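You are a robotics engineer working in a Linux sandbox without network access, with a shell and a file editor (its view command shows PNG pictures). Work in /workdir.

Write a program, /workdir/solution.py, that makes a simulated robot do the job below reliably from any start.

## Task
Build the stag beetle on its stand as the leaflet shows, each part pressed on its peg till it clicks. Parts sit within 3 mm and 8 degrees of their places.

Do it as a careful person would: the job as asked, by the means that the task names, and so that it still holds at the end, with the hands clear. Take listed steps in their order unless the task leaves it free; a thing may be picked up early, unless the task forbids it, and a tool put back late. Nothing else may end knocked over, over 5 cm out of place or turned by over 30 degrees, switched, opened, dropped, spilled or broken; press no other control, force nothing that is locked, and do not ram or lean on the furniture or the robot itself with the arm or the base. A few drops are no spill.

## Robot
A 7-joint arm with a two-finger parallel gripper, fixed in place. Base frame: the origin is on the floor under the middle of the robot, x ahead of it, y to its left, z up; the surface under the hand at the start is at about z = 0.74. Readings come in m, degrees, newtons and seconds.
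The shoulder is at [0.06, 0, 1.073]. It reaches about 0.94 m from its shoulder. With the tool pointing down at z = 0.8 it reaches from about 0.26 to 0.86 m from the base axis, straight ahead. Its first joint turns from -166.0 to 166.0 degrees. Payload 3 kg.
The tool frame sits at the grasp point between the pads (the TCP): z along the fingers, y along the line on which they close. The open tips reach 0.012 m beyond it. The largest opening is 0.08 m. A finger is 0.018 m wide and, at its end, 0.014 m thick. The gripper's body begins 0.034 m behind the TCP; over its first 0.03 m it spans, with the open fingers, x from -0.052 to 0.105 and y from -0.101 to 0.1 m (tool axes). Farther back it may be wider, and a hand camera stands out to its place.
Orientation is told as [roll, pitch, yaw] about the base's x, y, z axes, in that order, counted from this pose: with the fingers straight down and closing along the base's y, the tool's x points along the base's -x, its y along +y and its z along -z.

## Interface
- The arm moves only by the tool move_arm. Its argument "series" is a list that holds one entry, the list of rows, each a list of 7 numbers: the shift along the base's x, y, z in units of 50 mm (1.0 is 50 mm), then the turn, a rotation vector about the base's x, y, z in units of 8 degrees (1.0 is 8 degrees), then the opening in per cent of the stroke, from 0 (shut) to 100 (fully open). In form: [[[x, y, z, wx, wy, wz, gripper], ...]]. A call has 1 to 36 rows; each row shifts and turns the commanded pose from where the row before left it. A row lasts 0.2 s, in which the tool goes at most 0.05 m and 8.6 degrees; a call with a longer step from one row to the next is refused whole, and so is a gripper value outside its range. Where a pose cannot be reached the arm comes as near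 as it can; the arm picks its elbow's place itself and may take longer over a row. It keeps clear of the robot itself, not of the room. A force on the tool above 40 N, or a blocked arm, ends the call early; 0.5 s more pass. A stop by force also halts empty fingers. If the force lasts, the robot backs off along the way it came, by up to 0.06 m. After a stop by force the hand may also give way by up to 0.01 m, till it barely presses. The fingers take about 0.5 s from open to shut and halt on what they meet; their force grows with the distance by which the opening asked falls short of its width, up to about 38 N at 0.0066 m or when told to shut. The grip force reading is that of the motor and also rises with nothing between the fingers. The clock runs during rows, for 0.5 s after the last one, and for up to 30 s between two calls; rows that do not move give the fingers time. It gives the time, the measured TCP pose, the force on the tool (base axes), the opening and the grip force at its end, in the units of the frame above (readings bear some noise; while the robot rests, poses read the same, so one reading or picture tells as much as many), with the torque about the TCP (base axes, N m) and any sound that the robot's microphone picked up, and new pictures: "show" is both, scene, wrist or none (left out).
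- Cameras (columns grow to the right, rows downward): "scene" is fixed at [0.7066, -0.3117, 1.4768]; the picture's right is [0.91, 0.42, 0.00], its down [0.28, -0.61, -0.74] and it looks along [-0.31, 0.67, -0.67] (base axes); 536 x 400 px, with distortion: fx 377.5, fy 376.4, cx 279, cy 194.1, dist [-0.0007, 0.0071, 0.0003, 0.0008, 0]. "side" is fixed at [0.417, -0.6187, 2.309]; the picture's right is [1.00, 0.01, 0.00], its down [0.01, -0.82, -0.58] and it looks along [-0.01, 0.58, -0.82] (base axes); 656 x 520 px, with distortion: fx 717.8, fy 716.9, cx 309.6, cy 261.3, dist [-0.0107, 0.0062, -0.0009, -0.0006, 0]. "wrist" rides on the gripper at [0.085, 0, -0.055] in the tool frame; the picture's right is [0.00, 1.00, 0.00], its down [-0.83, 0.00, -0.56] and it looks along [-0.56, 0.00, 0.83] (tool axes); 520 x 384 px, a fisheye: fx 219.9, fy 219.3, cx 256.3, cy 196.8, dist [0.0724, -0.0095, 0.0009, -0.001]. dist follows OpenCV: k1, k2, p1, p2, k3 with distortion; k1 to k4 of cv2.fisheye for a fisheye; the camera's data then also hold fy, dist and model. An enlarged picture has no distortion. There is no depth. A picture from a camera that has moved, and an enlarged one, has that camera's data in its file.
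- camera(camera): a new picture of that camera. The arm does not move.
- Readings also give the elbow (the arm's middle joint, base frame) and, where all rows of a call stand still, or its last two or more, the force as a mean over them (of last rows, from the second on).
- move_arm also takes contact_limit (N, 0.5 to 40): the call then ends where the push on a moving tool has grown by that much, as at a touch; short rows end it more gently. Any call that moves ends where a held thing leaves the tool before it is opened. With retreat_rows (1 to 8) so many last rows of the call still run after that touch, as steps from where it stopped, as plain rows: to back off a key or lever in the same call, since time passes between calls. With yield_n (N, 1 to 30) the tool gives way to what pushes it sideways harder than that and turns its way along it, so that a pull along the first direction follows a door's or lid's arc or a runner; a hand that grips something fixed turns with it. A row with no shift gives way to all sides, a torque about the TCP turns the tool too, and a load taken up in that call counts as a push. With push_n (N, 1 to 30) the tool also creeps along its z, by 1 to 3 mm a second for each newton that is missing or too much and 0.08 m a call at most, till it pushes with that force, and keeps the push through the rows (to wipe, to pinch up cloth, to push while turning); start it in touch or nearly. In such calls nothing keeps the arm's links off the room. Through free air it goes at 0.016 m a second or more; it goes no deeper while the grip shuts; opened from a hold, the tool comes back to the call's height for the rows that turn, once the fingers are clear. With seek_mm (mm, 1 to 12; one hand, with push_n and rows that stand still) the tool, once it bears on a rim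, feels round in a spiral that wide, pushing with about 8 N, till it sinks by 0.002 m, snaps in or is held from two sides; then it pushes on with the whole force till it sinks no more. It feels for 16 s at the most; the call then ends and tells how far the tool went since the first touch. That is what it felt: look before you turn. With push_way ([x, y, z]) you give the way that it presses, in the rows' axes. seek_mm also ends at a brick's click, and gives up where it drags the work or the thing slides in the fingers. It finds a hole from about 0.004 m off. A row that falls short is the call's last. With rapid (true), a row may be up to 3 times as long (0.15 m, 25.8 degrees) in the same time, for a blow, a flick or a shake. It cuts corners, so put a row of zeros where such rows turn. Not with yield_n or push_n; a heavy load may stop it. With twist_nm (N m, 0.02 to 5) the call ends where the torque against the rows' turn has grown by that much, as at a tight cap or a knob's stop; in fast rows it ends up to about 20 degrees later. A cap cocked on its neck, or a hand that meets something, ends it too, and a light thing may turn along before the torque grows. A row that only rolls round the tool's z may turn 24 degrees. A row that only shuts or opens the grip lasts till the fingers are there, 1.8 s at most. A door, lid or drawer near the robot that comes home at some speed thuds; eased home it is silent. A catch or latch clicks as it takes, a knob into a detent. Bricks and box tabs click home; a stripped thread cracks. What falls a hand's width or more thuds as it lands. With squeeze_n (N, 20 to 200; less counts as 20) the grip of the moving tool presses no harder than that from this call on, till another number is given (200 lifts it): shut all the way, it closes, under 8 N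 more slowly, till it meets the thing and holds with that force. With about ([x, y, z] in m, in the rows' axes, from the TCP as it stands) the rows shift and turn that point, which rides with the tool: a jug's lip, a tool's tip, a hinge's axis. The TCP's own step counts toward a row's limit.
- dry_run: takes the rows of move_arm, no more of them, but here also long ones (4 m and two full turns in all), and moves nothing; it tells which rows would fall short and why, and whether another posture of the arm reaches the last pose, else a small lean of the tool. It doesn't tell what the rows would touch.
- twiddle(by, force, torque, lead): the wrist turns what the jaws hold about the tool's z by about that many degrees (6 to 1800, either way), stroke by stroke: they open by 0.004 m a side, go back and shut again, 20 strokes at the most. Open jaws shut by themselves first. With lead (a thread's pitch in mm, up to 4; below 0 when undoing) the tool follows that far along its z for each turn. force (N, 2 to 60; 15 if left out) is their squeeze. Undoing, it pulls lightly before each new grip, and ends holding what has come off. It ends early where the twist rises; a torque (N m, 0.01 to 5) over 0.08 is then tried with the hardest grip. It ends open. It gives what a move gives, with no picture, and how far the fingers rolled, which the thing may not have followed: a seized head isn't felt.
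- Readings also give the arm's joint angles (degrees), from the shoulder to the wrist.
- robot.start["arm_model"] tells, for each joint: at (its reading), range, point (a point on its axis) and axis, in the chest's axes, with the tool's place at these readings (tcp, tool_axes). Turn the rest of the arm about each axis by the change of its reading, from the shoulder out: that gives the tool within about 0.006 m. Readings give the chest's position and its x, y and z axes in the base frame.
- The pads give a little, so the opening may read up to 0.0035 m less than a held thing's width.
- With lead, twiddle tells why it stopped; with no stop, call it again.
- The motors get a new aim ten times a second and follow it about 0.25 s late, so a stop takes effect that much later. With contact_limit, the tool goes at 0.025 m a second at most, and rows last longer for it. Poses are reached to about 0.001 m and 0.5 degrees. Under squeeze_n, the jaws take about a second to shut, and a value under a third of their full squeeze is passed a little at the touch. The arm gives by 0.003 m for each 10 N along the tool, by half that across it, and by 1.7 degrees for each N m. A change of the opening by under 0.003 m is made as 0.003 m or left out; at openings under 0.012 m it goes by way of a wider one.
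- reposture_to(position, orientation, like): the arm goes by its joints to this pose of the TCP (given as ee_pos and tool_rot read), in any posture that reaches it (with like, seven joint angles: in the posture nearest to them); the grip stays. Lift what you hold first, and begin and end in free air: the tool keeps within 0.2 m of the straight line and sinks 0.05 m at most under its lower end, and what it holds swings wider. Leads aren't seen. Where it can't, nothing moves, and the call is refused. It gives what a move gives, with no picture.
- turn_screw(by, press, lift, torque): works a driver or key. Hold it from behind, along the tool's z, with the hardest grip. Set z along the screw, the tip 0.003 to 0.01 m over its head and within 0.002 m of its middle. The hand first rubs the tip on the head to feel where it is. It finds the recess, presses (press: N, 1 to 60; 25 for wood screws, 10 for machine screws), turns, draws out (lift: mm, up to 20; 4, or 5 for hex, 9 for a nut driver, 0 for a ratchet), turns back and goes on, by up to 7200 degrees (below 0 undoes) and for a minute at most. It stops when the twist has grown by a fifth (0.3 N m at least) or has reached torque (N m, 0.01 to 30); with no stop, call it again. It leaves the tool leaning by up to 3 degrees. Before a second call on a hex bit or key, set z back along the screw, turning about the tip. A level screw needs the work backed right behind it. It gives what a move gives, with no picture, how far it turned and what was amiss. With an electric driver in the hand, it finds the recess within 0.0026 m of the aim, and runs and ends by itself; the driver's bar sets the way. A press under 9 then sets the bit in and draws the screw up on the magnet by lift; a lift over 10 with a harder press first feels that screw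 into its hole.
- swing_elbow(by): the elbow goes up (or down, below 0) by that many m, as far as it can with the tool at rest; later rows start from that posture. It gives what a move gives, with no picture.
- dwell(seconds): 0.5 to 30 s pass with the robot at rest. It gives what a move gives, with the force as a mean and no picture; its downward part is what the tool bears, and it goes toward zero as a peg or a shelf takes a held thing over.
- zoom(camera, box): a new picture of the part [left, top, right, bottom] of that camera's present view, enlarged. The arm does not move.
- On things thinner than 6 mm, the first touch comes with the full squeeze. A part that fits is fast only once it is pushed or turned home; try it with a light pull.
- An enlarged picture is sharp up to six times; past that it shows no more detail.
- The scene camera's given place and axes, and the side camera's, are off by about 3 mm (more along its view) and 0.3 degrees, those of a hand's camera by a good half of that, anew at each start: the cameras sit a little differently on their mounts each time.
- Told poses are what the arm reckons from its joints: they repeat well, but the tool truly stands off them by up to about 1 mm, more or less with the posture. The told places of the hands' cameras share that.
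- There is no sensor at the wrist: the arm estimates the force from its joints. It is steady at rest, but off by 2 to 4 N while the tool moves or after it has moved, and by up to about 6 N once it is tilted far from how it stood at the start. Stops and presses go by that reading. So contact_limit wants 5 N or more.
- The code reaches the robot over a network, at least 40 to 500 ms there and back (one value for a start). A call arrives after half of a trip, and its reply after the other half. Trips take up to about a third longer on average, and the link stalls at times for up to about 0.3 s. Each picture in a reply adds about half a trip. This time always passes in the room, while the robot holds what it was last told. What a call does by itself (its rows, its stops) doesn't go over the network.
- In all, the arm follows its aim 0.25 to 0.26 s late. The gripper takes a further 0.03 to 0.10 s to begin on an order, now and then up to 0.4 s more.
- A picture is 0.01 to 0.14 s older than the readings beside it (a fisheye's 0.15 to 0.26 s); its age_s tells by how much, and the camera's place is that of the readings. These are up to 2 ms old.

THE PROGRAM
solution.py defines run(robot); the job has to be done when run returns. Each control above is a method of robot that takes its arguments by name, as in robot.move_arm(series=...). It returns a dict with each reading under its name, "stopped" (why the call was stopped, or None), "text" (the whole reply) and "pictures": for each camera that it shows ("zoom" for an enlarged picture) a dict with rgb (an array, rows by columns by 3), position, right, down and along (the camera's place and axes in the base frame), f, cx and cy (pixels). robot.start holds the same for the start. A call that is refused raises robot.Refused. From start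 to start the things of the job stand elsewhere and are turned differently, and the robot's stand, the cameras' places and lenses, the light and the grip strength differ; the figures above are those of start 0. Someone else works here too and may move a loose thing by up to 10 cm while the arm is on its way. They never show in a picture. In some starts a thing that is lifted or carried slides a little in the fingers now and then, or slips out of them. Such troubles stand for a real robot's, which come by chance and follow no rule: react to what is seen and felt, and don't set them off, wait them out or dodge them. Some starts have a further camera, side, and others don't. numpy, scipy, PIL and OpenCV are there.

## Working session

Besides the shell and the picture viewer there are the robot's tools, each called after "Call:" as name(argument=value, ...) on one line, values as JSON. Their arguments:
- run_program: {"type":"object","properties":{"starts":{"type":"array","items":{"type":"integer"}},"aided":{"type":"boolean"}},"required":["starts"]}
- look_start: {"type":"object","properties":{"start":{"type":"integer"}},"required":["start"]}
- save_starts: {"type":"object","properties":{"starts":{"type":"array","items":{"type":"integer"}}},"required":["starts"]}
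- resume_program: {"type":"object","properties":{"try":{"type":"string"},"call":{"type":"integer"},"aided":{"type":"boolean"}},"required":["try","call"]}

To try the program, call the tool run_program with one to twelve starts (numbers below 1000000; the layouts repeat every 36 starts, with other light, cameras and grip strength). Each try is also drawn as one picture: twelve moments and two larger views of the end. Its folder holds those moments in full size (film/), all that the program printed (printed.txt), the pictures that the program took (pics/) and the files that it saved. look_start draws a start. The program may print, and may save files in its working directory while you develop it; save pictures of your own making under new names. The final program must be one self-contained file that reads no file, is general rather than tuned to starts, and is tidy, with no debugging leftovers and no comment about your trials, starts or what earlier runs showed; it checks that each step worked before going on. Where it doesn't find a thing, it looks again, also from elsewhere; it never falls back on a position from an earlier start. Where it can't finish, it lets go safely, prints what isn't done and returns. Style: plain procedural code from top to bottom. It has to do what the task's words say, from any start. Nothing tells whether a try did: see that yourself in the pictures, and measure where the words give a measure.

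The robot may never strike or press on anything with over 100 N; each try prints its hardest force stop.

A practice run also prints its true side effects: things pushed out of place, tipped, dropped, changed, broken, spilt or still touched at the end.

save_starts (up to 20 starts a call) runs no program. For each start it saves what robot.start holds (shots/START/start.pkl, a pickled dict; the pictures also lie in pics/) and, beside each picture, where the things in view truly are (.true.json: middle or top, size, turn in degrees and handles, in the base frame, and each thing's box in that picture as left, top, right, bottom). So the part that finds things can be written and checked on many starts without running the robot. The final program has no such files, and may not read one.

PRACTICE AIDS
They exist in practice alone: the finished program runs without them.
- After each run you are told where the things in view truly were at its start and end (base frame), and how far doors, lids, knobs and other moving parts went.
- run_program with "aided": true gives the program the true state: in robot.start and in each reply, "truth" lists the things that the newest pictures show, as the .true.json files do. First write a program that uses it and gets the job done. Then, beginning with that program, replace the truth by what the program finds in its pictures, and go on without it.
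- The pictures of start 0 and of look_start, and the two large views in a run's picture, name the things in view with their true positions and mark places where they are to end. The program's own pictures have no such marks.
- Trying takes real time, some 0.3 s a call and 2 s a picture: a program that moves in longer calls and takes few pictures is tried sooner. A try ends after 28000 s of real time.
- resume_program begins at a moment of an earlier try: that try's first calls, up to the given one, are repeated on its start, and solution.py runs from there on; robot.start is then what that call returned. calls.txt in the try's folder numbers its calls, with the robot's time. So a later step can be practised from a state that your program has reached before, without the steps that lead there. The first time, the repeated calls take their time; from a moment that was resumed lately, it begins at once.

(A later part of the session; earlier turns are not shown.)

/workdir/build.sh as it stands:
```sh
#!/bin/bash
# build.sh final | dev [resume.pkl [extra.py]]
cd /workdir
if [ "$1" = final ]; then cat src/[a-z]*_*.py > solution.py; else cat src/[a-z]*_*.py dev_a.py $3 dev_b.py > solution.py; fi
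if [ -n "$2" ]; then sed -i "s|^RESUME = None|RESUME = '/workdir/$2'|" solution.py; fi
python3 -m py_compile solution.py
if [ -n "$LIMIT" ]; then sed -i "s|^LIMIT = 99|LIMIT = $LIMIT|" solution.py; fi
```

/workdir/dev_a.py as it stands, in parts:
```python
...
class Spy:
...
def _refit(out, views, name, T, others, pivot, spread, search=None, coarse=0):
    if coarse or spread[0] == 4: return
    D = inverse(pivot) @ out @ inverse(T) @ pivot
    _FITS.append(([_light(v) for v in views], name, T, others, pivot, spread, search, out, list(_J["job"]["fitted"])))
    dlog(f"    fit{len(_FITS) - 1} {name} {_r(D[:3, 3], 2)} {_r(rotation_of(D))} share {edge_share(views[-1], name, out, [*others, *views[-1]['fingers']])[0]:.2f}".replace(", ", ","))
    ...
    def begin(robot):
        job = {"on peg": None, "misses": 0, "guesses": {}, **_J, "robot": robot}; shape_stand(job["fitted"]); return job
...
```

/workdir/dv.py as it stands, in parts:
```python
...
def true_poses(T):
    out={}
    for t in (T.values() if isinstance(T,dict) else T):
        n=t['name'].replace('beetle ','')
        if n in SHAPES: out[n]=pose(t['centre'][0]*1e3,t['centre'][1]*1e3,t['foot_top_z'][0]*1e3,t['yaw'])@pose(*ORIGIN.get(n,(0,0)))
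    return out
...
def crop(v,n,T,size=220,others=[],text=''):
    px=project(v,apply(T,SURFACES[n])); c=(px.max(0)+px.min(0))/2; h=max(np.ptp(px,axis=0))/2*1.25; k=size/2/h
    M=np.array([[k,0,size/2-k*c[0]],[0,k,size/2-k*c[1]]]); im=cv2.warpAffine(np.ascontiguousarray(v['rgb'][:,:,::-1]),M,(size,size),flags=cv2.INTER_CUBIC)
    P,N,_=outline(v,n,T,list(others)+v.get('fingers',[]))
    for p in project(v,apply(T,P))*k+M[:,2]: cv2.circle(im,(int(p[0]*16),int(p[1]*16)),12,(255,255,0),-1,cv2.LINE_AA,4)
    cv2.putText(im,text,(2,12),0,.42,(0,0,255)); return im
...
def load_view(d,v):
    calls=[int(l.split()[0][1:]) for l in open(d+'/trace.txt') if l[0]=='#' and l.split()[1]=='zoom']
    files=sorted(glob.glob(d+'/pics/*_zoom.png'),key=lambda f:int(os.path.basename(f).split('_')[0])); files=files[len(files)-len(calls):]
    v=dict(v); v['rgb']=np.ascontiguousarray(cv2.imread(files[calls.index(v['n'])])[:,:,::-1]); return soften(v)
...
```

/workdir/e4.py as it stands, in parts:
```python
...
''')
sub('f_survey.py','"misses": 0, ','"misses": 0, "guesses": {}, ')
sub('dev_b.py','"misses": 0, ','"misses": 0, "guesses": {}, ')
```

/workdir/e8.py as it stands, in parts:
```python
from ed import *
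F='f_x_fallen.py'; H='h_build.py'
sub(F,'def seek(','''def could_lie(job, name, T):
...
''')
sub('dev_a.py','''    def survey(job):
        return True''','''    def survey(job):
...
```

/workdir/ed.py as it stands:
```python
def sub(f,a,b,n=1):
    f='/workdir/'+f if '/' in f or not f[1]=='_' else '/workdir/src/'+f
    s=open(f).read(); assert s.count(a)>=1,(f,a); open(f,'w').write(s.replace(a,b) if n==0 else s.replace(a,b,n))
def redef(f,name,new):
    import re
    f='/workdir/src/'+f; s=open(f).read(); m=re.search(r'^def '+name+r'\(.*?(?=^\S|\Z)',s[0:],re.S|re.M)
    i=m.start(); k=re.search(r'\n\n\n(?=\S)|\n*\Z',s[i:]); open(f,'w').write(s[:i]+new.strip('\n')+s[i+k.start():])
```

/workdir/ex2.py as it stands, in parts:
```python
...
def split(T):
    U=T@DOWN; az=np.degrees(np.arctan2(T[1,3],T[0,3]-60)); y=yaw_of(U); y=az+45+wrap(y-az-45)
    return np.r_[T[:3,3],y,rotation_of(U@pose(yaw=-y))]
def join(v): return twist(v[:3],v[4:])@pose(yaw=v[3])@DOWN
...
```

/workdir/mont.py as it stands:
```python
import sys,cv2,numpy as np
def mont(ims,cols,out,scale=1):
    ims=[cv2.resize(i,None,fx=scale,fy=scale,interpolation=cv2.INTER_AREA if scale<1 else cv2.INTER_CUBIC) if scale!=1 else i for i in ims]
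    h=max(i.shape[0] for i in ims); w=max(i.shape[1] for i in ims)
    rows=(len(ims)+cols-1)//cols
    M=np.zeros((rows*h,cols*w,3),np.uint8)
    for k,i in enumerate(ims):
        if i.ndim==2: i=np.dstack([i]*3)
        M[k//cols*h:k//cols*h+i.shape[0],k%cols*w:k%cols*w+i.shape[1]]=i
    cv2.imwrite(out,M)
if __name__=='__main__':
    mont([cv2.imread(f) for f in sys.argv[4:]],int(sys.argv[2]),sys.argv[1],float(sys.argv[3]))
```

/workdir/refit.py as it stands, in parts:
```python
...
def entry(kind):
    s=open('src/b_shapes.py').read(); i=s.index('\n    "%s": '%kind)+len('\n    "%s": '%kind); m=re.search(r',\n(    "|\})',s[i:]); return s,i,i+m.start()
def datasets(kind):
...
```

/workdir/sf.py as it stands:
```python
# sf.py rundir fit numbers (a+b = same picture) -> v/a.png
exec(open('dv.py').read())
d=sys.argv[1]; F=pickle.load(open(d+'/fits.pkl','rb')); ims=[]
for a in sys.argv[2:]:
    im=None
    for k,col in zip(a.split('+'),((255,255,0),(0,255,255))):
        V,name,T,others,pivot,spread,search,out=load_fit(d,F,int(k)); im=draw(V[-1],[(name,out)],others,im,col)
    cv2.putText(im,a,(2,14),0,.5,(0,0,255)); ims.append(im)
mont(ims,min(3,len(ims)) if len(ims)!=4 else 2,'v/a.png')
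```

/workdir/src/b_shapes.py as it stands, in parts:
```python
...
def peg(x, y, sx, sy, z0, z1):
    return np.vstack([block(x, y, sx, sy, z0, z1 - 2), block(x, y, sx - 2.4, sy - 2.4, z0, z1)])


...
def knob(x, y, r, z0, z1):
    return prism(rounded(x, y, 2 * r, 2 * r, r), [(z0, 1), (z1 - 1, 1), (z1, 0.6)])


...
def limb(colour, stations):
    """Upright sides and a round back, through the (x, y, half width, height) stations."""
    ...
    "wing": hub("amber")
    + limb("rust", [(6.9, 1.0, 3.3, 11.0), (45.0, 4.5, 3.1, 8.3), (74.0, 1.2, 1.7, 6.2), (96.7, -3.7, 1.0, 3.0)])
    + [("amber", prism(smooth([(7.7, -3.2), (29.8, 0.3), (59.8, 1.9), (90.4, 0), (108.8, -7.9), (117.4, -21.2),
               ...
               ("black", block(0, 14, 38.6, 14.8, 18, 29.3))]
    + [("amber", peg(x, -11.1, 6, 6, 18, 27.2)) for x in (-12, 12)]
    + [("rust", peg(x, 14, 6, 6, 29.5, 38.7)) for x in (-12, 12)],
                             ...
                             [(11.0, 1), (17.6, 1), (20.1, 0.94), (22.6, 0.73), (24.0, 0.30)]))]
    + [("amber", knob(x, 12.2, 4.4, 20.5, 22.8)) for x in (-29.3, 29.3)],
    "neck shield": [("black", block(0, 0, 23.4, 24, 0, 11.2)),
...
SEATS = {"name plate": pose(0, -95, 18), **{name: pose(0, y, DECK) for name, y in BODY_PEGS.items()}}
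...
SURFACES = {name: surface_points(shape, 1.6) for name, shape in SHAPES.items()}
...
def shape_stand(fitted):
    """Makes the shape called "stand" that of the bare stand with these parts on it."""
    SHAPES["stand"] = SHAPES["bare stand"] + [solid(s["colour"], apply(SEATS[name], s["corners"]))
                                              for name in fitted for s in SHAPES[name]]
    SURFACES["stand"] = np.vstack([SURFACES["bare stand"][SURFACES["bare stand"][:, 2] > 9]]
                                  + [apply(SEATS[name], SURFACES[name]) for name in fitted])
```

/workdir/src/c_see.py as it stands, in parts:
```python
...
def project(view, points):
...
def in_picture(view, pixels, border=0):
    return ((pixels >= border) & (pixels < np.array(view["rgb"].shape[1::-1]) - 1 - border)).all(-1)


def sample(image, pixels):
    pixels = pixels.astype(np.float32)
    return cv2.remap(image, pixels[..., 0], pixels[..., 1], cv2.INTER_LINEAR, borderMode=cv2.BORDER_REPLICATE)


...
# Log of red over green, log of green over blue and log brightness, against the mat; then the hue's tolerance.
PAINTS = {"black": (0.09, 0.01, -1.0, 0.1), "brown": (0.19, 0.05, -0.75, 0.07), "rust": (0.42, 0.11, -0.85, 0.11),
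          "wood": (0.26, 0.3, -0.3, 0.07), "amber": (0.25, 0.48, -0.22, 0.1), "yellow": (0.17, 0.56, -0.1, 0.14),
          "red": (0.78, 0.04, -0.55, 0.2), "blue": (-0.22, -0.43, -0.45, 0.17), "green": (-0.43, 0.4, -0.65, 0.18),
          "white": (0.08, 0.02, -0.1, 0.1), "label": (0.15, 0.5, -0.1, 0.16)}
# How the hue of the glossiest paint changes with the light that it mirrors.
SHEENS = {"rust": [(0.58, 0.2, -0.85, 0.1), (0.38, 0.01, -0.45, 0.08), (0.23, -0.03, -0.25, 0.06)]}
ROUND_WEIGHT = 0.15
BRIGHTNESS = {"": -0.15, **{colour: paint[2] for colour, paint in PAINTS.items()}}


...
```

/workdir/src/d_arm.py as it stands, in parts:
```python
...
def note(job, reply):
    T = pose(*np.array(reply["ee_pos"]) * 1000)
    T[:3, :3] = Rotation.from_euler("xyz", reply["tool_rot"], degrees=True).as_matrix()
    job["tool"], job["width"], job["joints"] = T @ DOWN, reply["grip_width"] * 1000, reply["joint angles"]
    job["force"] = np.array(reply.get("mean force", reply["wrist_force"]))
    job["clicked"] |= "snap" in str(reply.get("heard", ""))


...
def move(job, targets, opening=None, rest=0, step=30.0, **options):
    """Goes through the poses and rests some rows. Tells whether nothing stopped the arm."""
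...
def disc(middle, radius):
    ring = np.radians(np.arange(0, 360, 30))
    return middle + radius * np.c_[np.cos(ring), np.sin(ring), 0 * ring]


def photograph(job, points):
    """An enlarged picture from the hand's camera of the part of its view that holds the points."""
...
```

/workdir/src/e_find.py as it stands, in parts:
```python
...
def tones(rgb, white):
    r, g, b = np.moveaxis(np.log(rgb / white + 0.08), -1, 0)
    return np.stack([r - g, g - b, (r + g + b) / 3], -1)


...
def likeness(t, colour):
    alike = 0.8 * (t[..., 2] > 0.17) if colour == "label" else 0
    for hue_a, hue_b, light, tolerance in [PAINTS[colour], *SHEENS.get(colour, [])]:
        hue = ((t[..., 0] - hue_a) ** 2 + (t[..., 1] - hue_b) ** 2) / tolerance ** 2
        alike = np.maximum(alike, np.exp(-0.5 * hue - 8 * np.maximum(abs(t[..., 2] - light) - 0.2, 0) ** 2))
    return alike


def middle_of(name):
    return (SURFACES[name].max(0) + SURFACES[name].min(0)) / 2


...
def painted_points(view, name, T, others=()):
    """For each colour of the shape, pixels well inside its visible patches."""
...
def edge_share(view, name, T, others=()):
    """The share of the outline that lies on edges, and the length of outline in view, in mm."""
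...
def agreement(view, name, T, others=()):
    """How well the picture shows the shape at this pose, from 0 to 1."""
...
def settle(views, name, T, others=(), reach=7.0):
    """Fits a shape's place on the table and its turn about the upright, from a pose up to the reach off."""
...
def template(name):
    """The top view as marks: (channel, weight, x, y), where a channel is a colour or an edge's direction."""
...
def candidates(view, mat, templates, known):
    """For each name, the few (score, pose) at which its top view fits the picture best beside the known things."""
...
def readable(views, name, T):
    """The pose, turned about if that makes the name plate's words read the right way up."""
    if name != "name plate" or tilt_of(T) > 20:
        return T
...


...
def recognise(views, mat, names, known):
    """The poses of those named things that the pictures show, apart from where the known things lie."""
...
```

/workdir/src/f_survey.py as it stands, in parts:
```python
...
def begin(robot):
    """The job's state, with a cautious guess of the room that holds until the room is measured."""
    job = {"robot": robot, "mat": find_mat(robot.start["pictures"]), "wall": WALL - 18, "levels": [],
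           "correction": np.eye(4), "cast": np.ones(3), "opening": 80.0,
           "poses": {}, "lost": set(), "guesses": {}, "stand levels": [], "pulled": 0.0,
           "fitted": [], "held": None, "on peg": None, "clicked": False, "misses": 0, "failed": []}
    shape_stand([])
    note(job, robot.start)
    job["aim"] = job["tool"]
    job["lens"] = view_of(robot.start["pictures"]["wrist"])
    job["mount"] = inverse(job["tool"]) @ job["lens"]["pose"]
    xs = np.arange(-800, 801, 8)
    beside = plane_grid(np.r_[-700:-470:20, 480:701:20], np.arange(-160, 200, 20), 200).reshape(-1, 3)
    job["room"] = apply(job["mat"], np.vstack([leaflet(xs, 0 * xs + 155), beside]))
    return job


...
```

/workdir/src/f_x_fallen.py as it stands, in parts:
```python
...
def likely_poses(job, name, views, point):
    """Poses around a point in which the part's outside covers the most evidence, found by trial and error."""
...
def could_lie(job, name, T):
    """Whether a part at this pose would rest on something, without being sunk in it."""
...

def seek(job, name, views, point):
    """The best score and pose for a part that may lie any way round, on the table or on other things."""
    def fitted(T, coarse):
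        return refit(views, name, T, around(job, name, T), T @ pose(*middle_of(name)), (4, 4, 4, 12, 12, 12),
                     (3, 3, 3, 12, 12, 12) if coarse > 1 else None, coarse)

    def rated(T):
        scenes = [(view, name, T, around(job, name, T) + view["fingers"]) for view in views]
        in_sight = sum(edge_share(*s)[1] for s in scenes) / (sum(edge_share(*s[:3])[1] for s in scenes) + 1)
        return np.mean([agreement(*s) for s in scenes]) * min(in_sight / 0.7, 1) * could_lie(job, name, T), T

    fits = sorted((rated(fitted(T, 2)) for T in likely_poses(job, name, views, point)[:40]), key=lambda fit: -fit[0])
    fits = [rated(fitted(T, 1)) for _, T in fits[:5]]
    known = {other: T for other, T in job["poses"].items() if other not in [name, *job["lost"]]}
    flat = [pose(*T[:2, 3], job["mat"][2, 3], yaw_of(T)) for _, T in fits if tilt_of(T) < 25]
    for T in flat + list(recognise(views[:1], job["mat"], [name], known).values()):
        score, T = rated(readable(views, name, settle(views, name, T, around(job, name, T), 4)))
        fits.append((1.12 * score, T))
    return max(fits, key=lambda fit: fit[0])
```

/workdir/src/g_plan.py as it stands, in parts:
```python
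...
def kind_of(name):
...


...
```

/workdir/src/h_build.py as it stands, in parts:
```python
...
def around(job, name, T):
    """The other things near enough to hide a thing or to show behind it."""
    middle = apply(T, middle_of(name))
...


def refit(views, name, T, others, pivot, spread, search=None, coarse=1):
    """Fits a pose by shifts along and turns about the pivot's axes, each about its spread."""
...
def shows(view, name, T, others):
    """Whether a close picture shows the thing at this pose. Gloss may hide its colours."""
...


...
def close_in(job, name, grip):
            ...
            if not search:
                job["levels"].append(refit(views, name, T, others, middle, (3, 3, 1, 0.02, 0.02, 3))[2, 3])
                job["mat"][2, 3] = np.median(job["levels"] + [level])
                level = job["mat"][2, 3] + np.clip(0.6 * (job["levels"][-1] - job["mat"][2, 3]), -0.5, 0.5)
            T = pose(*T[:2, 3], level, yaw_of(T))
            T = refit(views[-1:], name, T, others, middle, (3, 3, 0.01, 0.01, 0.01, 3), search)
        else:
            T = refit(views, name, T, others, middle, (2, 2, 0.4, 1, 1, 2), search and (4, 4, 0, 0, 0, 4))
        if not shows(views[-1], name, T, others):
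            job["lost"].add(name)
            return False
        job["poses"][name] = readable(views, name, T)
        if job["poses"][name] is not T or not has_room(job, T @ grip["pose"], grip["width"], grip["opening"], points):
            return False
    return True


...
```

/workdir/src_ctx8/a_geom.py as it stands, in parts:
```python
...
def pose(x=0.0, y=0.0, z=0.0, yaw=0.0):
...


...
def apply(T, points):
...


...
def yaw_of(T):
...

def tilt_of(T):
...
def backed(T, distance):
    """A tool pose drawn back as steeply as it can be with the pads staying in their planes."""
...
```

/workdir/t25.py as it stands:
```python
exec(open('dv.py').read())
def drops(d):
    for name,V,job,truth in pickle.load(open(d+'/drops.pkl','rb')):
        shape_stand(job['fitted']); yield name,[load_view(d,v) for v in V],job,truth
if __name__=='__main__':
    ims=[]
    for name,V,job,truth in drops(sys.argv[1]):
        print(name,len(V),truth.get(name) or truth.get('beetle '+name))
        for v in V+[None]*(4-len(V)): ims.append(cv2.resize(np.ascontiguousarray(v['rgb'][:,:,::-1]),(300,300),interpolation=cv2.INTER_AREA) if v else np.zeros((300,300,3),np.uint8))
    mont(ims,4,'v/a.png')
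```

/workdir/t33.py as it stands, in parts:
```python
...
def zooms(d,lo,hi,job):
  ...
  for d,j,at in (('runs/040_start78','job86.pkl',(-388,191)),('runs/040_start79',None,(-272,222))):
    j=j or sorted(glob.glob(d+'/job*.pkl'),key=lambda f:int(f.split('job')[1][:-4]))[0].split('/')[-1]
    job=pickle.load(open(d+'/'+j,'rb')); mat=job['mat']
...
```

```bash
cd /workdir && python3 tr.py runs/042_start83 419 440 -f | cut -c1-170; K=$(awk '/^#419 /{f=1} /^#441 /{f=0} f' runs/042_start83/trace.txt | grep -o "fit[0-9]*" | tr -d 'fit' | head -4); python3 sf.py runs/042_start83 $K
```

```text
    fit173 stand [-0.41,-0.56,-0] [-0,0,0.2] share 0.77
    fit174 abdomen [0.07,0.85,0] [-0,0,0.1] share 0.84
== head real981s lost[] call419
  drag: head (0, 2, -1.0) lean46 cost46 at[-296, 192, 12]
#420  travel<close_in r34 t888 p[328.4,794.3,832.5] F[-2,-1,0] w0.0 q[92,65,-29,71,-27,17,-104]
    fit175 head [-1.17,0.87,-0] [-0,0,0.3] share 0.87
#422  close_in<drag r4 c8 t890 p[327.4,796.2,793.7] F[-1,-1,-1] w0.0
    fit176 head [0.08,0.04,0.21] [-0,0,0.4] share 0.83
    fit177 head [0.39,0.06,-0] [-0,0,0.1] share 0.90
#424  drag<relocate r4 c8 t892 p[327.6,796.3,779.2] F[-2,-1,1] w0.0
#425  drag<relocate r5 t894 p[328.1,796.8,779.1] F[-1,0,6] w0.0
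#426  drag<relocate r16 c18 t898 p[279.4,747.3,775.6] F[-1,0,-1] w0.0 [head (258,757,752,118,0)]
#427  rise<drag r2 t898 p[279,747.3,825.4] F[-3,1,-1] w0.0
  relocate head True
== head real999s lost[] call427
  take_hold: head (0, 9.5, 0.0) lean-8 cost26 at[-297, 123, 12]
#428  travel<close_in r21 t904 p[279.2,744.6,820.7] F[0,-1,-0] w44.1 q[74,59,-3,63,13,55,-82]
    fit178 head [-3.56,-3.96,0] [0,0,0.8] share 0.11
#430  rise<back_off r1 t905 p[279.2,744.6,820.6] F[0,-1,-0] w44.1
#431  rise<back_off r2 t906 p[279.6,744.6,870.7] F[1,-2,-0] w44.1
#432  travel<look_at r9 t909 p[228.2,756.5,937.6] F[0,-1,1] w44.1 q[93,55,-17,56,-12,72,-81]
#434  travel<look_over r7 t911 p[203.1,639.9,937.1] F[-1,-0,1] w44.1 q[101,30,-21,100,-18,55,-73]
#436  travel<look_over r8 t913 p[155.4,771.8,938] F[-1,-2,1] w44.1 q[96,59,-15,47,-12,78,-76]
  TRAVEL FAILED
#438  travel<look_over r8 t916 p[286.3,744.4,937] F[-1,-0,0] w44.1 q[89,54,-18,59,-12,68,-85]
  seek head 0.68 at[257,758,755] tilt166 truth(258,757,752,118,0)
  look_over lost []
  HOLD FAILED
== head real1035s lost[] call439
  take_hold: head (0, 1, 0.0) lean149 cost69 at[-322, 117, 17]
#440  travel<close_in r14 t940 p[242.1,751.6,825.8] F[-1,-1,-1] w41.1 q[68,50,10,91,24,8,-72]
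```

View /workdir/v/a.png

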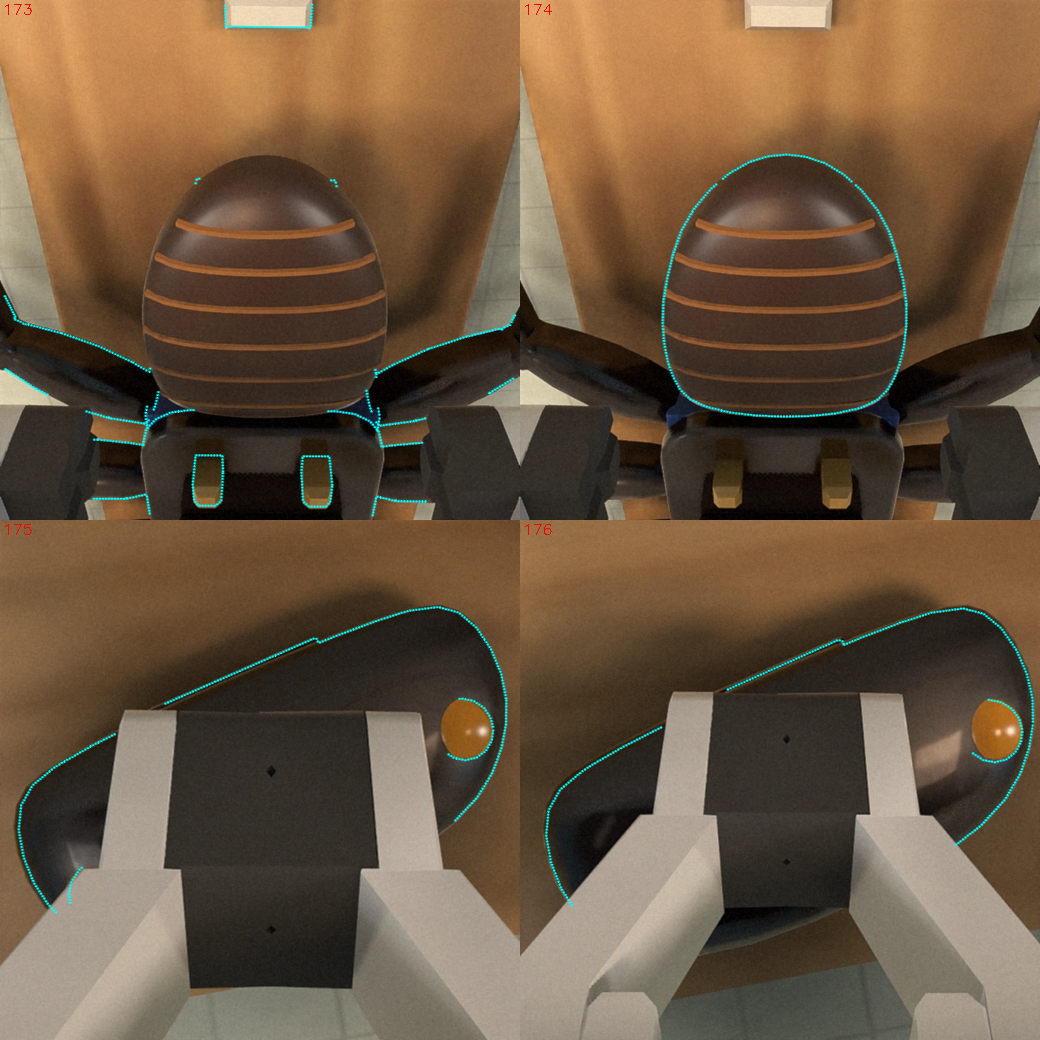

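```bash
cd /workdir && cat > t41.py <<'EOF'
exec(open('t25.py').read().split("if __name__")[0])
d='runs/042_start83'; D=[x for x in pickle.load(open(d+'/drops.pkl','rb')) if x[0]=='head']
name,V,job,truth=D[0]; shape_stand(job['fitted']); V=[load_view(d,v) for v in V]
T=true_poses([dict(name='head',centre=[.258,.757],foot_top_z=[job['mat'][2,3]/1e3],yaw=118)])['head']
T=settle(V,name,T,[],4); s,U=seek(job,name,V,np.array([279,745,750.])); ims=[]
for P in (T,U):
    print(round(tilt_of(P)),[(round(edge_share(v,name,P)[0],2),round(agreement(v,name,P),2)) for v in V])
    for v in V:
        print('   ',{c:(len(p),np.median(tones(sample(v['rgb'],p[None]),v['white'])[0],0).round(2).tolist()) for c,p in painted_points(v,name,P).items()}); ims.append(crop(v,name,P,240))
known={o:T for o,T in job['poses'].items() if o!=name}
print(s,[(round(s,2),apply(T,middle_of(name)).round().tolist(),round(yaw_of(T))) for s,T in candidates(V[0],job['mat'],{name:template(name)},known)[name]], recognise(V[:1],job['mat'],[name],known).keys())
mont(ims,4,'v/a.png')
EOF
python3 t41.py
```

```text
0 [(np.float64(0.96), np.float64(0.77)), (np.float64(0.47), np.float64(0.37)), (np.float64(0.87), np.float64(0.67)), (np.float64(0.63), np.float64(0.5))]
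    {np.str_('amber'): (108, [0.34, 0.81, -0.27]), np.str_('black'): (3919, [0.08, -0.03, -0.99])}
    {np.str_('amber'): (116, [0.34, 0.79, -0.25]), np.str_('black'): (4066, [0.06, -0.03, -1.0])}
    {np.str_('amber'): (109, [0.36, 0.84, -0.29]), np.str_('black'): (3920, [0.1, -0.0, -1.03])}
    {np.str_('amber'): (102, [0.35, 0.82, -0.29]), np.str_('black'): (4087, [0.06, -0.04, -0.97])}
166 [(np.float64(0.85), np.float64(0.85)), (np.float64(0.37), np.float64(0.37)), (np.float64(0.69), np.float64(0.69)), (np.float64(0.81), np.float64(0.78))]
    {np.str_('black'): (4193, [0.09, -0.02, -0.97])}
    {np.str_('black'): (4369, [0.07, -0.02, -0.99])}
    {np.str_('black'): (4223, [0.1, -0.0, -1.01])}
    {np.str_('black'): (4173, [0.06, -0.04, -0.95])}
0.6725219598288563 [(0.76, [258.0, 757.0, 751.0], 123), (0.61, [258.0, 757.0, 751.0], -53), (0.44, [271.0, 761.0, 751.0], 91), (0.4, [265.0, 758.0, 751.0], -85)] dict_keys(['head'])
```

View /workdir/v/a.png

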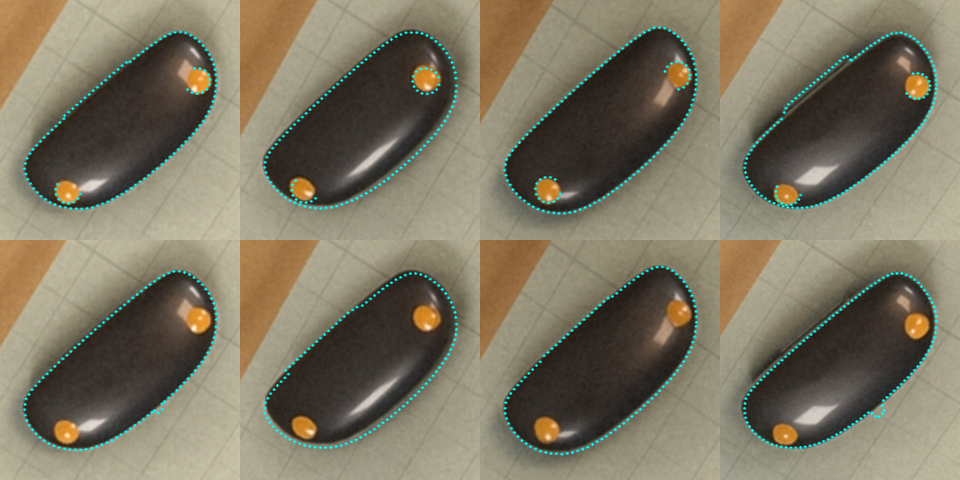

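```bash
cd /workdir && cat > t42.py <<'EOF'
from t33 import *
from collections import defaultdict
R=defaultdict(list)
for d in sorted(glob.glob('runs/04[02]_start*')):
    j=sorted(glob.glob(d+'/job*.pkl'),key=lambda f:int(f.split('job')[1][:-4]))[0]
    job=pickle.load(open(j,'rb'))
    for v in zooms(d,0,22,job):
        for n,T in job['poses'].items():
            if n!='stand' and in_picture(v,project(v,apply(T,middle_of(n))),60):
                T=settle([v],n,T,[],3)
                if edge_share(v,n,T)[0]<0.7: continue
                for c,p in painted_points(v,n,T).items():
                    t=tones(sample(v['rgb'],p[None]),v['white'])[0]; R[kind_of(n).split()[-1],str(c)].append([*np.median(t,0),likeness(t,c).mean()])
for k,r in sorted(R.items()):
    q=np.percentile(r,[10,50,90],axis=0).T.round(2); print(k,len(r),*[' '.join(map(str,x)) +' |' for x in q],PAINTS[k[1]])
EOF
python3 t42.py
```

```text
('abdomen', 'brown') 30 0.22 0.24 0.26 | 0.07 0.1 0.12 | -0.91 -0.79 -0.73 | 0.38 0.46 0.5 | (0.19, 0.05, -0.75, 0.07)
('case', 'rust') 57 0.39 0.41 0.43 | 0.08 0.1 0.12 | -0.94 -0.91 -0.86 | 0.74 0.79 0.83 | (0.42, 0.11, -0.85, 0.11)
('feeler', 'black') 59 0.04 0.06 0.1 | 0.01 0.02 0.05 | -1.11 -0.98 -0.87 | 0.53 0.75 0.82 | (0.09, 0.01, -1.0, 0.1)
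('feeler', 'green') 59 -0.47 -0.43 -0.38 | 0.34 0.38 0.41 | -0.58 -0.46 -0.4 | 0.76 0.86 0.91 | (-0.43, 0.4, -0.65, 0.18)
('head', 'amber') 30 0.3 0.34 0.37 | 0.56 0.71 0.9 | -0.34 -0.26 -0.18 | 0.09 0.21 0.47 | (0.25, 0.48, -0.22, 0.1)
('head', 'black') 30 0.07 0.08 0.1 | -0.03 -0.01 0.01 | -1.07 -1.01 -0.94 | 0.66 0.77 0.82 | (0.09, 0.01, -1.0, 0.1)
('jaw', 'rust') 52 0.46 0.51 0.57 | 0.1 0.13 0.17 | -0.82 -0.74 -0.67 | 0.66 0.76 0.79 | (0.42, 0.11, -0.85, 0.11)
('leg', 'black') 165 0.05 0.08 0.11 | -0.01 0.01 0.04 | -1.08 -0.98 -0.87 | 0.66 0.75 0.85 | (0.09, 0.01, -1.0, 0.1)
('leg', 'blue') 57 -0.27 -0.23 -0.19 | -0.49 -0.46 -0.44 | -0.35 -0.3 -0.22 | 0.83 0.91 0.95 | (-0.22, -0.43, -0.45, 0.17)
('leg', 'red') 57 0.72 0.77 0.82 | 0.02 0.04 0.05 | -0.51 -0.45 -0.39 | 0.83 0.93 0.96 | (0.78, 0.04, -0.55, 0.2)
('leg', 'yellow') 51 0.17 0.19 0.2 | 0.64 0.7 0.82 | -0.23 -0.12 -0.06 | 0.24 0.61 0.73 | (0.17, 0.56, -0.1, 0.14)
('plate', 'black') 28 0.05 0.12 0.19 | 0.05 0.18 0.31 | -0.97 -0.82 -0.66 | 0.07 0.27 0.63 | (0.09, 0.01, -1.0, 0.1)
('plate', 'label') 28 0.12 0.17 0.18 | 0.23 0.35 0.47 | -0.13 0.01 0.12 | 0.46 0.65 0.83 | (0.15, 0.5, -0.1, 0.16)
('shield', 'black') 21 0.09 0.1 0.12 | 0.0 0.02 0.03 | -1.15 -1.05 -1.0 | 0.61 0.71 0.76 | (0.09, 0.01, -1.0, 0.1)
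('shield', 'yellow') 21 0.21 0.23 0.25 | 0.47 0.51 0.57 | -0.32 -0.22 -0.15 | 0.68 0.81 0.84 | (0.17, 0.56, -0.1, 0.14)
('thorax', 'amber') 25 0.2 0.21 0.23 | 0.32 0.34 0.4 | -0.32 -0.23 -0.11 | 0.21 0.38 0.65 | (0.25, 0.48, -0.22, 0.1)
('thorax', 'black') 25 0.06 0.08 0.13 | -0.06 -0.02 0.02 | -1.08 -0.95 -0.83 | 0.65 0.77 0.86 | (0.09, 0.01, -1.0, 0.1)
('thorax', 'rust') 25 0.48 0.56 0.64 | 0.07 0.16 0.23 | -0.93 -0.8 -0.71 | 0.54 0.67 0.79 | (0.42, 0.11, -0.85, 0.11)
('wing', 'amber') 58 0.24 0.25 0.26 | 0.44 0.48 0.49 | -0.26 -0.18 -0.15 | 0.75 0.81 0.88 | (0.25, 0.48, -0.22, 0.1)
('wing', 'rust') 58 0.37 0.4 0.43 | 0.34 0.41 0.47 | -0.94 -0.84 -0.77 | 0.05 0.1 0.17 | (0.42, 0.11, -0.85, 0.11)
```

```bash
cd /workdir && python3 - <<'EOF'
from ed import *
s=open('src/c_see.py').read(); a=s.index('PAINTS = {'); b=s.index('ROUND_WEIGHT = 0.15')
s=s[:a]+'''PAINTS = {"black": (0.09, 0.01, -1.0, 0.1), "brown": (0.19, 0.05, -0.75, 0.07), "rust": (0.42, 0.11, -0.85, 0.11),
          "wood": (0.26, 0.3, -0.3, 0.07), "amber": (0.25, 0.48, -0.22, 0.1), "yellow": (0.17, 0.56, -0.1, 0.14),
          "red": (0.78, 0.04, -0.55, 0.2), "blue": (-0.22, -0.43, -0.45, 0.17), "green": (-0.43, 0.4, -0.65, 0.18),
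          "white": (0.08, 0.02, -0.1, 0.1), "label": (0.15, 0.5, -0.1, 0.16), "orange": (0.34, 0.74, -0.26, 0.17),
          "ochre": (0.4, 0.41, -0.84, 0.09), "tan": (0.22, 0.38, -0.22, 0.09)}
# Other looks of the glossy paints, which depend on the light that they mirror.
SHEENS = {"rust": [(0.58, 0.2, -0.85, 0.1), (0.38, 0.01, -0.45, 0.08), (0.23, -0.03, -0.25, 0.06)],
          "brown": [(0.24, 0.1, -0.8, 0.06)], "yellow": [(0.19, 0.76, -0.12, 0.14)]}
'''+s[b:]
open('src/c_see.py','w').write(s)
sub('b_shapes.py','[("amber", knob(x, 12.2','[("orange", knob(x, 12.2')
sub('b_shapes.py','[("amber", peg(x, -11.1','[("tan", peg(x, -11.1')
sub('b_shapes.py','+ limb("rust", [(6.9, 1.0','+ limb("ochre", [(6.9, 1.0')
redef('f_x_fallen.py','seek','''
def seek(job, name, views, point):
    """The best score and pose for a part that may lie any way round, on the table or on other things."""
    def fitted(T, coarse):
        return refit(views, name, T, around(job, name, T), T @ pose(*middle_of(name)), (4, 4, 4, 12, 12, 12),
                     (3, 3, 3, 12, 12, 12) if coarse > 1 else None, coarse)

    def nudged(view, T):
        return refit([view], name, T, around(job, name, T), pose(*T[:3, 3]), (1, 1, 0.01, 0.01, 0.01, 0.01))

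    def rated(T, exact=False):
        scenes = [(view, name, nudged(view, T) if exact else T, around(job, name, T) + view["fingers"])
                  for view in views]
        in_sight = sum(edge_share(*s)[1] for s in scenes) / (sum(edge_share(*s[:3])[1] for s in scenes) + 1)
        refuted = sum(other == name and distance_between(name, T, U) < 5 for other, U in job["refuted"])
        trust = min(in_sight / 0.7, 1) * could_lie(job, name, T) * 0.9 ** refuted
        return np.mean([agreement(*s) for s in scenes]) * trust, T

    fits = sorted((rated(fitted(T, 2)) for T in likely_poses(job, name, views, point)[:40]), key=lambda fit: -fit[0])
    fits = [rated(fitted(T, 1), True) for _, T in fits[:6]]
    known = {other: T for other, T in job["poses"].items() if other not in [name, *job["lost"]]}
    flat = [pose(*T[:2, 3], job["mat"][2, 3], yaw_of(T)) for _, T in fits if tilt_of(T) < 25]
    for T in flat + list(recognise(views[:1], job["mat"], [name], known).values()):
        score, T = rated(readable(views, name, settle(views, name, T, around(job, name, T), 4)), True)
        fits.append((1.1 * score, T))
    return max(fits, key=lambda fit: fit[0])
''')
sub('f_x_fallen.py','''def seek(job''','''def distance_between(name, T, U):
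    """How far a part's points move on average from one pose to another."""
    return np.linalg.norm(apply(T - U, SURFACES[name][::40]), axis=1).mean()


def seek(job''')
sub('f_survey.py','"guesses": {}, ','"guesses": {}, "refuted": [], ')
sub('h_build.py','''        if not shows(views[-1], name, T, others):
            job["lost"].add(name)
''','''        if not shows(views[-1], name, T, others):
            job["lost"].add(name)
            job["refuted"].append((name, job["poses"][name]))
''')
sub('dev_a.py','''    if coarse or spread[0] == 4: return''','''    if coarse or spread[0] == 4 or spread == (1, 1, 0.01, 0.01, 0.01, 0.01): return''')
sub('dev_b.py','"guesses": {}, ','"guesses": {}, "refuted": [], ')
sub('t25.py',"shape_stand(job['fitted']); yield","shape_stand(job['fitted']); job.setdefault('refuted',[]); yield")
EOF
sed -i "s/shape_stand(job\['fitted'\]); V=/job['refuted']=[]; shape_stand(job['fitted']); V=/; s/^        print('   ',.*; ims/        ims/" t41.py; python3 t41.py | cut -c1-200; python3 tr.py runs/042_start84 318 343 -f | cut -c1-170;  K=$(awk '/^#326 /{f=1} /^#343 /{f=0} f' runs/042_start84/trace.txt | grep "feeler" | grep -o "fit[0-9]*" | tr -d 'fit' | head -4); python3 sf.py runs/042_start84 $K
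```

```text
0 [(np.float64(0.96), np.float64(0.96)), (np.float64(0.47), np.float64(0.43)), (np.float64(0.87), np.float64(0.84)), (np.float64(0.63), np.float64(0.63))]
0 [(np.float64(0.97), np.float64(0.97)), (np.float64(0.46), np.float64(0.43)), (np.float64(0.86), np.float64(0.84)), (np.float64(0.65), np.float64(0.65))]
0.8914992163648848 [(0.79, [258.0, 757.0, 751.0], 115), (0.65, [257.0, 758.0, 751.0], -53), (0.41, [261.0, 757.0, 751.0], -85), (0.41, [275.0, 760.0, 751.0], 83)] dict_keys(['head'])
#318  pick_up<work_on r2 t683 p[525.8,-247.1,771.1] F[0,0,-0] w12.9
#319  travel<lower_onto_peg r29 t690 p[536.6,44.2,840.2] F[-1,1,-1] w12.9 q[75,33,-62,138,40,33,66]
    fit135 right feeler [-0.61,0.4,-0] [0,-0,-0.1] share 0.85
    hold 0.85
    fit136 stand [0.29,-0.69,-0] [0,0,-0] share 0.76
    sight True rel[1,1.6,44.3][-0,-0,-0.1] grip[-0.5,0.1,0.2][-0.2,0.3,-0.4]
#321  lower_onto_peg<set_in_place r4 c8 t693 p[535.2,45.3,808.7] F[-0,1,1] w12.9
    fit137 right feeler [0.19,0.12,-0] [-0,-0,-0.4] share 0.88
    hold 0.88
    fit138 stand [-0.18,-0,-0] [0,0,0] share 0.85
    sight True rel[-0.2,0.4,12.8][-0.1,-0.1,0.3] grip[-0.3,0.2,0.2][-0.2,0.3,-0.7]
    fit139 stand [0.29,-0.04,-0.29] [-0,0,-0] share 0.85
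    fit140 stand [0.09,0.02,-0] [0,-0,0] share 0.85
#323  wiggle_down<lower_onto_peg r3 c6 t695 p[535.1,45.2,807.8] F[-1,0,0] w12.9
#324  wiggle_down<lower_onto_peg r3 c6 t696 p[534,44.7,807] F[0,-0,0] w12.9
#325  wiggle_down<lower_onto_peg r3 c6 t698 p[535.4,44.8,806] F[-0,-0,0] w12.9
#326  wiggle_down<lower_onto_peg r29 c12 t704 p[534.8,45.1,799.2] F[-0,0,1] w12.9
    fit141 right feeler [0.28,0.09,0] [0,-0,-0.2] share 0.85
    hold 0.85
    fit142 stand [-0.84,0.3,0] [0,-0,0.2] share 0.81
    sight True rel[0.4,-0.2,3.3][-0.1,-0.1,-0.3] grip[-0,0.3,0.2][-0.2,0.3,-0.9]
#328  rise<set_in_place r1 t706 p[535.1,45,799.4] F[1,0,1] w21.0
#329  rise<set_in_place r2 t706 p[534.7,45.6,831.5] F[1,1,0] w22.9 [left middle leg (441,130,782,-84,0)] [left hind leg (395,112,782,-85,0)]
== right feeler real833s lost[] call329
    fit143 stand [-0.14,-0.12,-0] [0,-0,0.2] share 0.80
    fit144 right feeler [-1.12,0.43,-1.13] [-1.8,-6.5,-0] share 0.20
  NOT SEEN ON PEG
#331  fasten<work_on r1 t708 p[534.7,45.4,831.2] F[1,0,0] w0.0
#332  travel<press_with_fingertips r4 t710 p[535.3,46,823.4] F[0,1,1] w0.0 q[65,29,-54,138,47,32,56]
#333  press_with_fingertips<fasten r3 c8 t711 p[535.3,44.8,807.4] F[-0,1,1] w0.0
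#334  press<press_with_fingertips r11 c30 t714 p[535.1,45.6,797.4] F[-0,0,4] w0.0
#335  press<press_with_fingertips r5 c30 t716 p[535.2,45.6,797.4] F[-3,1,13] w0.0
#336  press<press_with_fingertips r5 c30 t717 p[535.2,45.6,797.4] F[-2,-0,17] w0.0
#337  press<press_with_fingertips r5 c30 t719 p[535.2,45.6,797.4] F[-4,0,23] w0.0
#338  press<press_with_fingertips r5 c30 t721 p[535.2,45.6,797.3] F[-5,2,31] w0.0
#339  press<press_with_fingertips r2 t722 p[535.3,45.5,797.4] F[-1,1,4] w0.0
#340  rise<press_with_fingertips r2 t723 p[535.2,45.6,827.8] F[-0,0,1] w0.0
== right feeler real846s lost[] call340
    fit145 stand [0.52,0.25,0] [-0,0,-0.2] share 0.82
    fit146 right feeler [-1.11,0.54,-0.98] [-3.9,-4.4,0] share 0.22
  NOT SEEN ON PEG
#342  fasten<work_on r1 t724 p[535.3,45.5,827.9] F[-0,0,1] w0.0
== right feeler real847s lost['right feeler'] call342
#343  travel<look_at r8 t726 p[557.9,-18.2,938.3] F[0,1,1] w0.0 q[50,14,-61,129,44,60,45]Traceback (most recent call last):
  File "<stdin>", line 57, in <module>
  File "/workdir/ed.py", line 3, in sub
    s=open(f).read(); assert s.count(a)>=1,(f,a); open(f,'w').write(s.replace(a,b) if n==0 else s.replace(a,b,n))
                             ^^^^^^^^^^^^^
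AssertionError: ('/workdir/dev_b.py', '"guesses": {}, ')
```

View /workdir/v/a.png

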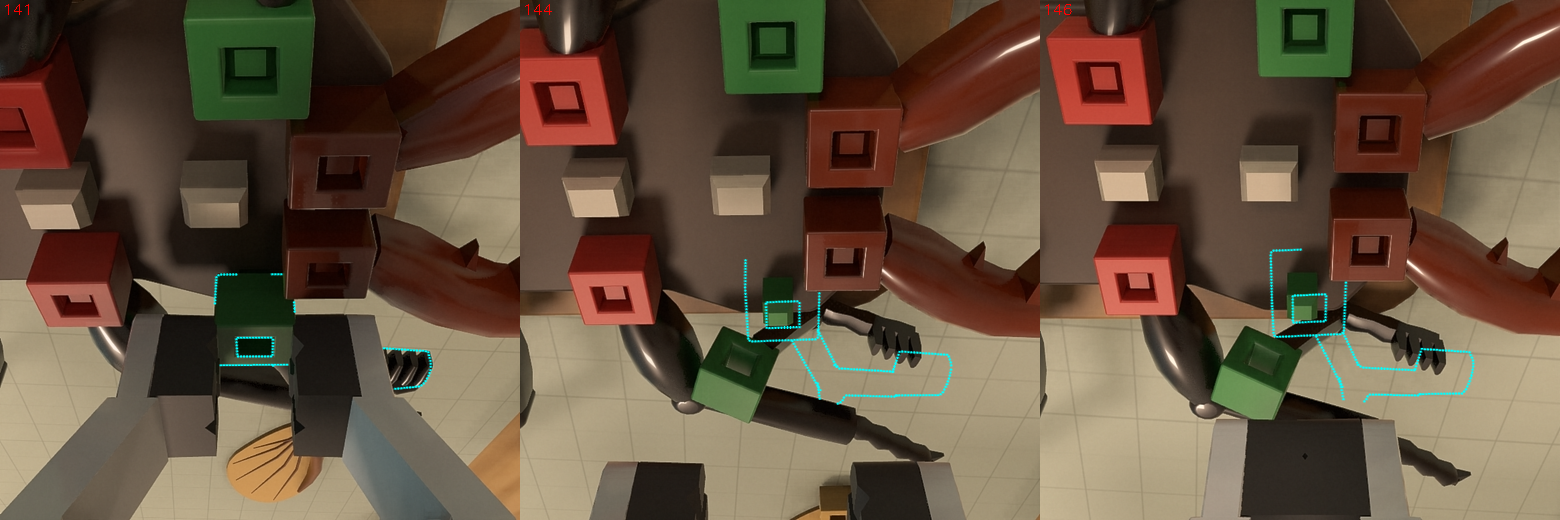

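```bash
cd /workdir && grep -n '"guesses": {}' dev_*.py src/*.py | cut -c1-150; grep -n "refuted" src/*.py dev_*.py t25.py | cut -c1-140; cat dev_b.py | head -20; cat x_post.py | head -20; ls runs/042_start84/job3*.pkl
```

```text
dev_a.py:90:        job = {"on peg": None, "misses": 0, "guesses": {}, **_J, "robot": robot}; shape_stand(job["fitted"]); return job
src/f_survey.py:20:           "poses": {}, "lost": set(), "guesses": {}, "refuted": [], "stand levels": [], "pulled": 0.0,
src/f_survey.py:20:           "poses": {}, "lost": set(), "guesses": {}, "refuted": [], "stand levels": [], "pulled": 0.0,
src/f_x_fallen.py:146:        refuted = sum(other == name and distance_between(name, T, U) < 5 for other, U in job["refuted"])
src/f_x_fallen.py:147:        trust = min(in_sight / 0.7, 1) * could_lie(job, name, T) * 0.9 ** refuted
src/h_build.py:120:            job["refuted"].append((name, job["poses"][name]))
_run = globals().get("_run", run)
def run(robot):
    try:
        _run(Spy(robot))
    except Exception:
        dlog(_tb.format_exc()); print(_tb.format_exc()[-200:])
    pickle.dump(_FITS, open("fits.pkl", "wb")); dlog(f"end real{_time.time() - _T0:.0f}s")


def _run(robot):
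    job = begin(robot); _J["job"] = job
    def show(tag, r): dlog(tag, _r(r["joint angles"], 0), _r(np.array(r["ee_pos"]) * 1e3, 0), _r(r["tool_rot"], 0), r["t"], r["text"][:160].replace("\n", " | "))
    def home(az, r=470, h=260): return hand_pose(r * np.cos(np.radians(az)), r * np.sin(np.radians(az)), TABLE + h, az + 45)
    for az, like in ((50, [-110, -10, 160, 130, 0, 50, -45]), (50, [50, 0, 0, 130, 0, 50, -45]), (20, [150, -10, -130, 130, 0, 50, -45]), (20, [20, 0, 0, 130, 0, 50, -45]), (80, [-50, -20, 130, 130, 0, 50, -45]), (80, [80, 0, 0, 130, 0, 50, -45])):
        dlog(travel(job, home(az)))
        T = job["tool"]
        try:
            r = robot.reposture_to(position=(T[:3, 3] / 1000).tolist(), orientation=Rotation.from_matrix((T @ DOWN)[:3, :3]).as_euler("xyz", degrees=True).tolist(), like=like)
            note(job, r); job["aim"] = job["tool"]; show("repost", r)
        except robot.Refused as e:
            dlog("refused", e)
    r = robot._r.dry_run(series=[[[0, 0, -2, 0, 0, 0, 100], [0, 0, 0, 11, 0, 0, 100], [8, 8, 0, 0, 0, 0, 100]]])
    dlog(r.keys(), r["text"])
    r = robot._r.dry_run(series=[[[0, 0, -2, 0, 0, 0, 100]]])
    dlog(r.keys(), r["text"])
runs/042_start84/job30.pkl
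runs/042_start84/job302.pkl
runs/042_start84/job311.pkl
runs/042_start84/job329.pkl
runs/042_start84/job340.pkl
runs/042_start84/job342.pkl
runs/042_start84/job366.pkl
runs/042_start84/job382.pkl
```

```bash
cd /workdir && python3 - <<'EOF'
from ed import *
sub('dev_a.py','"guesses": {}, ','"guesses": {}, "refuted": [], ')
sub('t25.py',"shape_stand(job['fitted']); yield","shape_stand(job['fitted']); job.setdefault('refuted',[]); yield")
EOF
cat > x_rel.py <<'EOF'


def _run(robot):
    job = begin(robot); _J["job"] = job
    note(job, robot.start); job["aim"] = job["tool"]; job["opening"] = 0
    seat = job["poses"]["stand"] @ SEATS["right feeler"]
    def shot(): photograph(job, disc(apply(seat, (5, 5, 8)), 45))
    shot(); move(job, [], 23, rest=1); shot()
    for k in range(4):
        move(job, [backed(job["aim"], 4)]); shot()
EOF
./build.sh dev runs/042_start84/job311.pkl x_rel.py; sed -n 325,330p runs/042_start84/calls.txt
```

```text
325 697.5 s move_arm
326 703.9 s move_arm
327 704.1 s zoom
328 705.5 s move_arm
329 706.5 s move_arm
330 706.7 s zoom
```

Call:
resume_program(try="042_start84", call=326, aided=true)

```text
start 84: the program ran to its end; ended at 710 s after 11 calls; force stops 0; side effects: none; picture: runs/043_start84/film.png
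truly, at the start (base frame, m): beetle stand middle [0.453, 0.066, 0.762], turned -85.0 degrees; beetle abdomen middle [0.498, -0.336, 0.751], turned -140.0 degrees; beetle thorax middle [0.411, 0.51, 0.759], turned 170.0 degrees; neck shield middle [0.344, -0.216, 0.754], turned -69.0 degrees; beetle head middle [0.531, 0.486, 0.752], turned -33.0 degrees; name plate middle [0.424, -0.368, 0.747], turned 80.0 degrees; left front leg middle [0.523, 0.215, 0.746], turned -75.0 degrees; left middle leg middle [0.439, 0.362, 0.746], turned -92.0 degrees; left hind leg middle [0.388, 0.249, 0.746], turned -119.0 degrees; left jaw middle [0.35, 0.407, 0.746], turned 164.0 degrees; left feeler middle [0.522, 0.318, 0.746], turned -86.0 degrees; left wing middle [0.624, 0.245, 0.745], turned -102.0 degrees; left wing case middle [0.628, 0.396, 0.748], turned 168.0 degrees; right front leg middle [0.511, -0.059, 0.746], turned -92.0 degrees; right middle leg middle [0.441, -0.209, 0.746], turned -77.0 degrees; right hind leg middle [0.395, -0.078, 0.746], turned -54.0 degrees
truly, at the end (base frame, m): beetle stand middle [0.452, 0.066, 0.762], turned -85.0 degrees; beetle abdomen middle [0.498, -0.336, 0.751], turned -140.0 degrees; beetle thorax middle [0.411, 0.51, 0.759], turned 170.0 degrees; neck shield middle [0.344, -0.216, 0.754], turned -69.0 degrees; beetle head middle [0.531, 0.486, 0.752], turned -33.0 degrees; name plate middle [0.424, -0.368, 0.747], turned 80.0 degrees; left front leg middle [0.529, 0.126, 0.782], turned -85.0 degrees; left middle leg middle [0.441, 0.13, 0.782], turned -84.0 degrees; left hind leg middle [0.395, 0.112, 0.782], turned -85.0 degrees; left jaw middle [0.576, 0.097, 0.782], turned -85.0 degrees; left feeler middle [0.544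, 0.115, 0.782], turned -85.0 degrees; left wing middle [0.576, 0.294, 0.745], turned -102.0 degrees; left wing case middle [0.628, 0.396, 0.748], turned 168.0 degrees; right front leg middle [0.539, 0.021, 0.782], turned -84.0 degrees; right middle leg middle [0.453, 0.001, 0.782], turned -85.0 degrees; right hind leg middle [0.404, 0.011, 0.782], turned -85.0 degrees
```

```bash
cd /workdir && cut -c1-150 runs/043_start84/trace.txt | grep -v zoom; python3 - <<'EOF'
import cv2,glob
from mont import mont
F=sorted(glob.glob('runs/043_start84/pics/*_zoom.png'))[-6:]
mont([cv2.resize(cv2.imread(f),(400,400)) for f in F],3,'v/a.png')
EOF
```

```text
#313  _run r1 t705 p[535.0,44.9,799.2] F[0.0,1.0,1.0] w21.0
#315  _run r1 t706 p[534.8,45.2,801.0] F[1.0,0.0,-6.0] w20.8 [right front leg (538,21,784,-84,1)]
#317  _run r1 t707 p[534.7,44.6,807.5] F[-1.0,0.0,0.0] w22.9 [right front leg (539,21,782,-84,0)]
#319  _run r1 t708 p[534.4,45.1,810.6] F[-1.0,1.0,0.0] w22.9
#321  _run r1 t710 p[534.5,44.6,814.8] F[-0.0,0.0,-1.0] w22.9
end real470s
```

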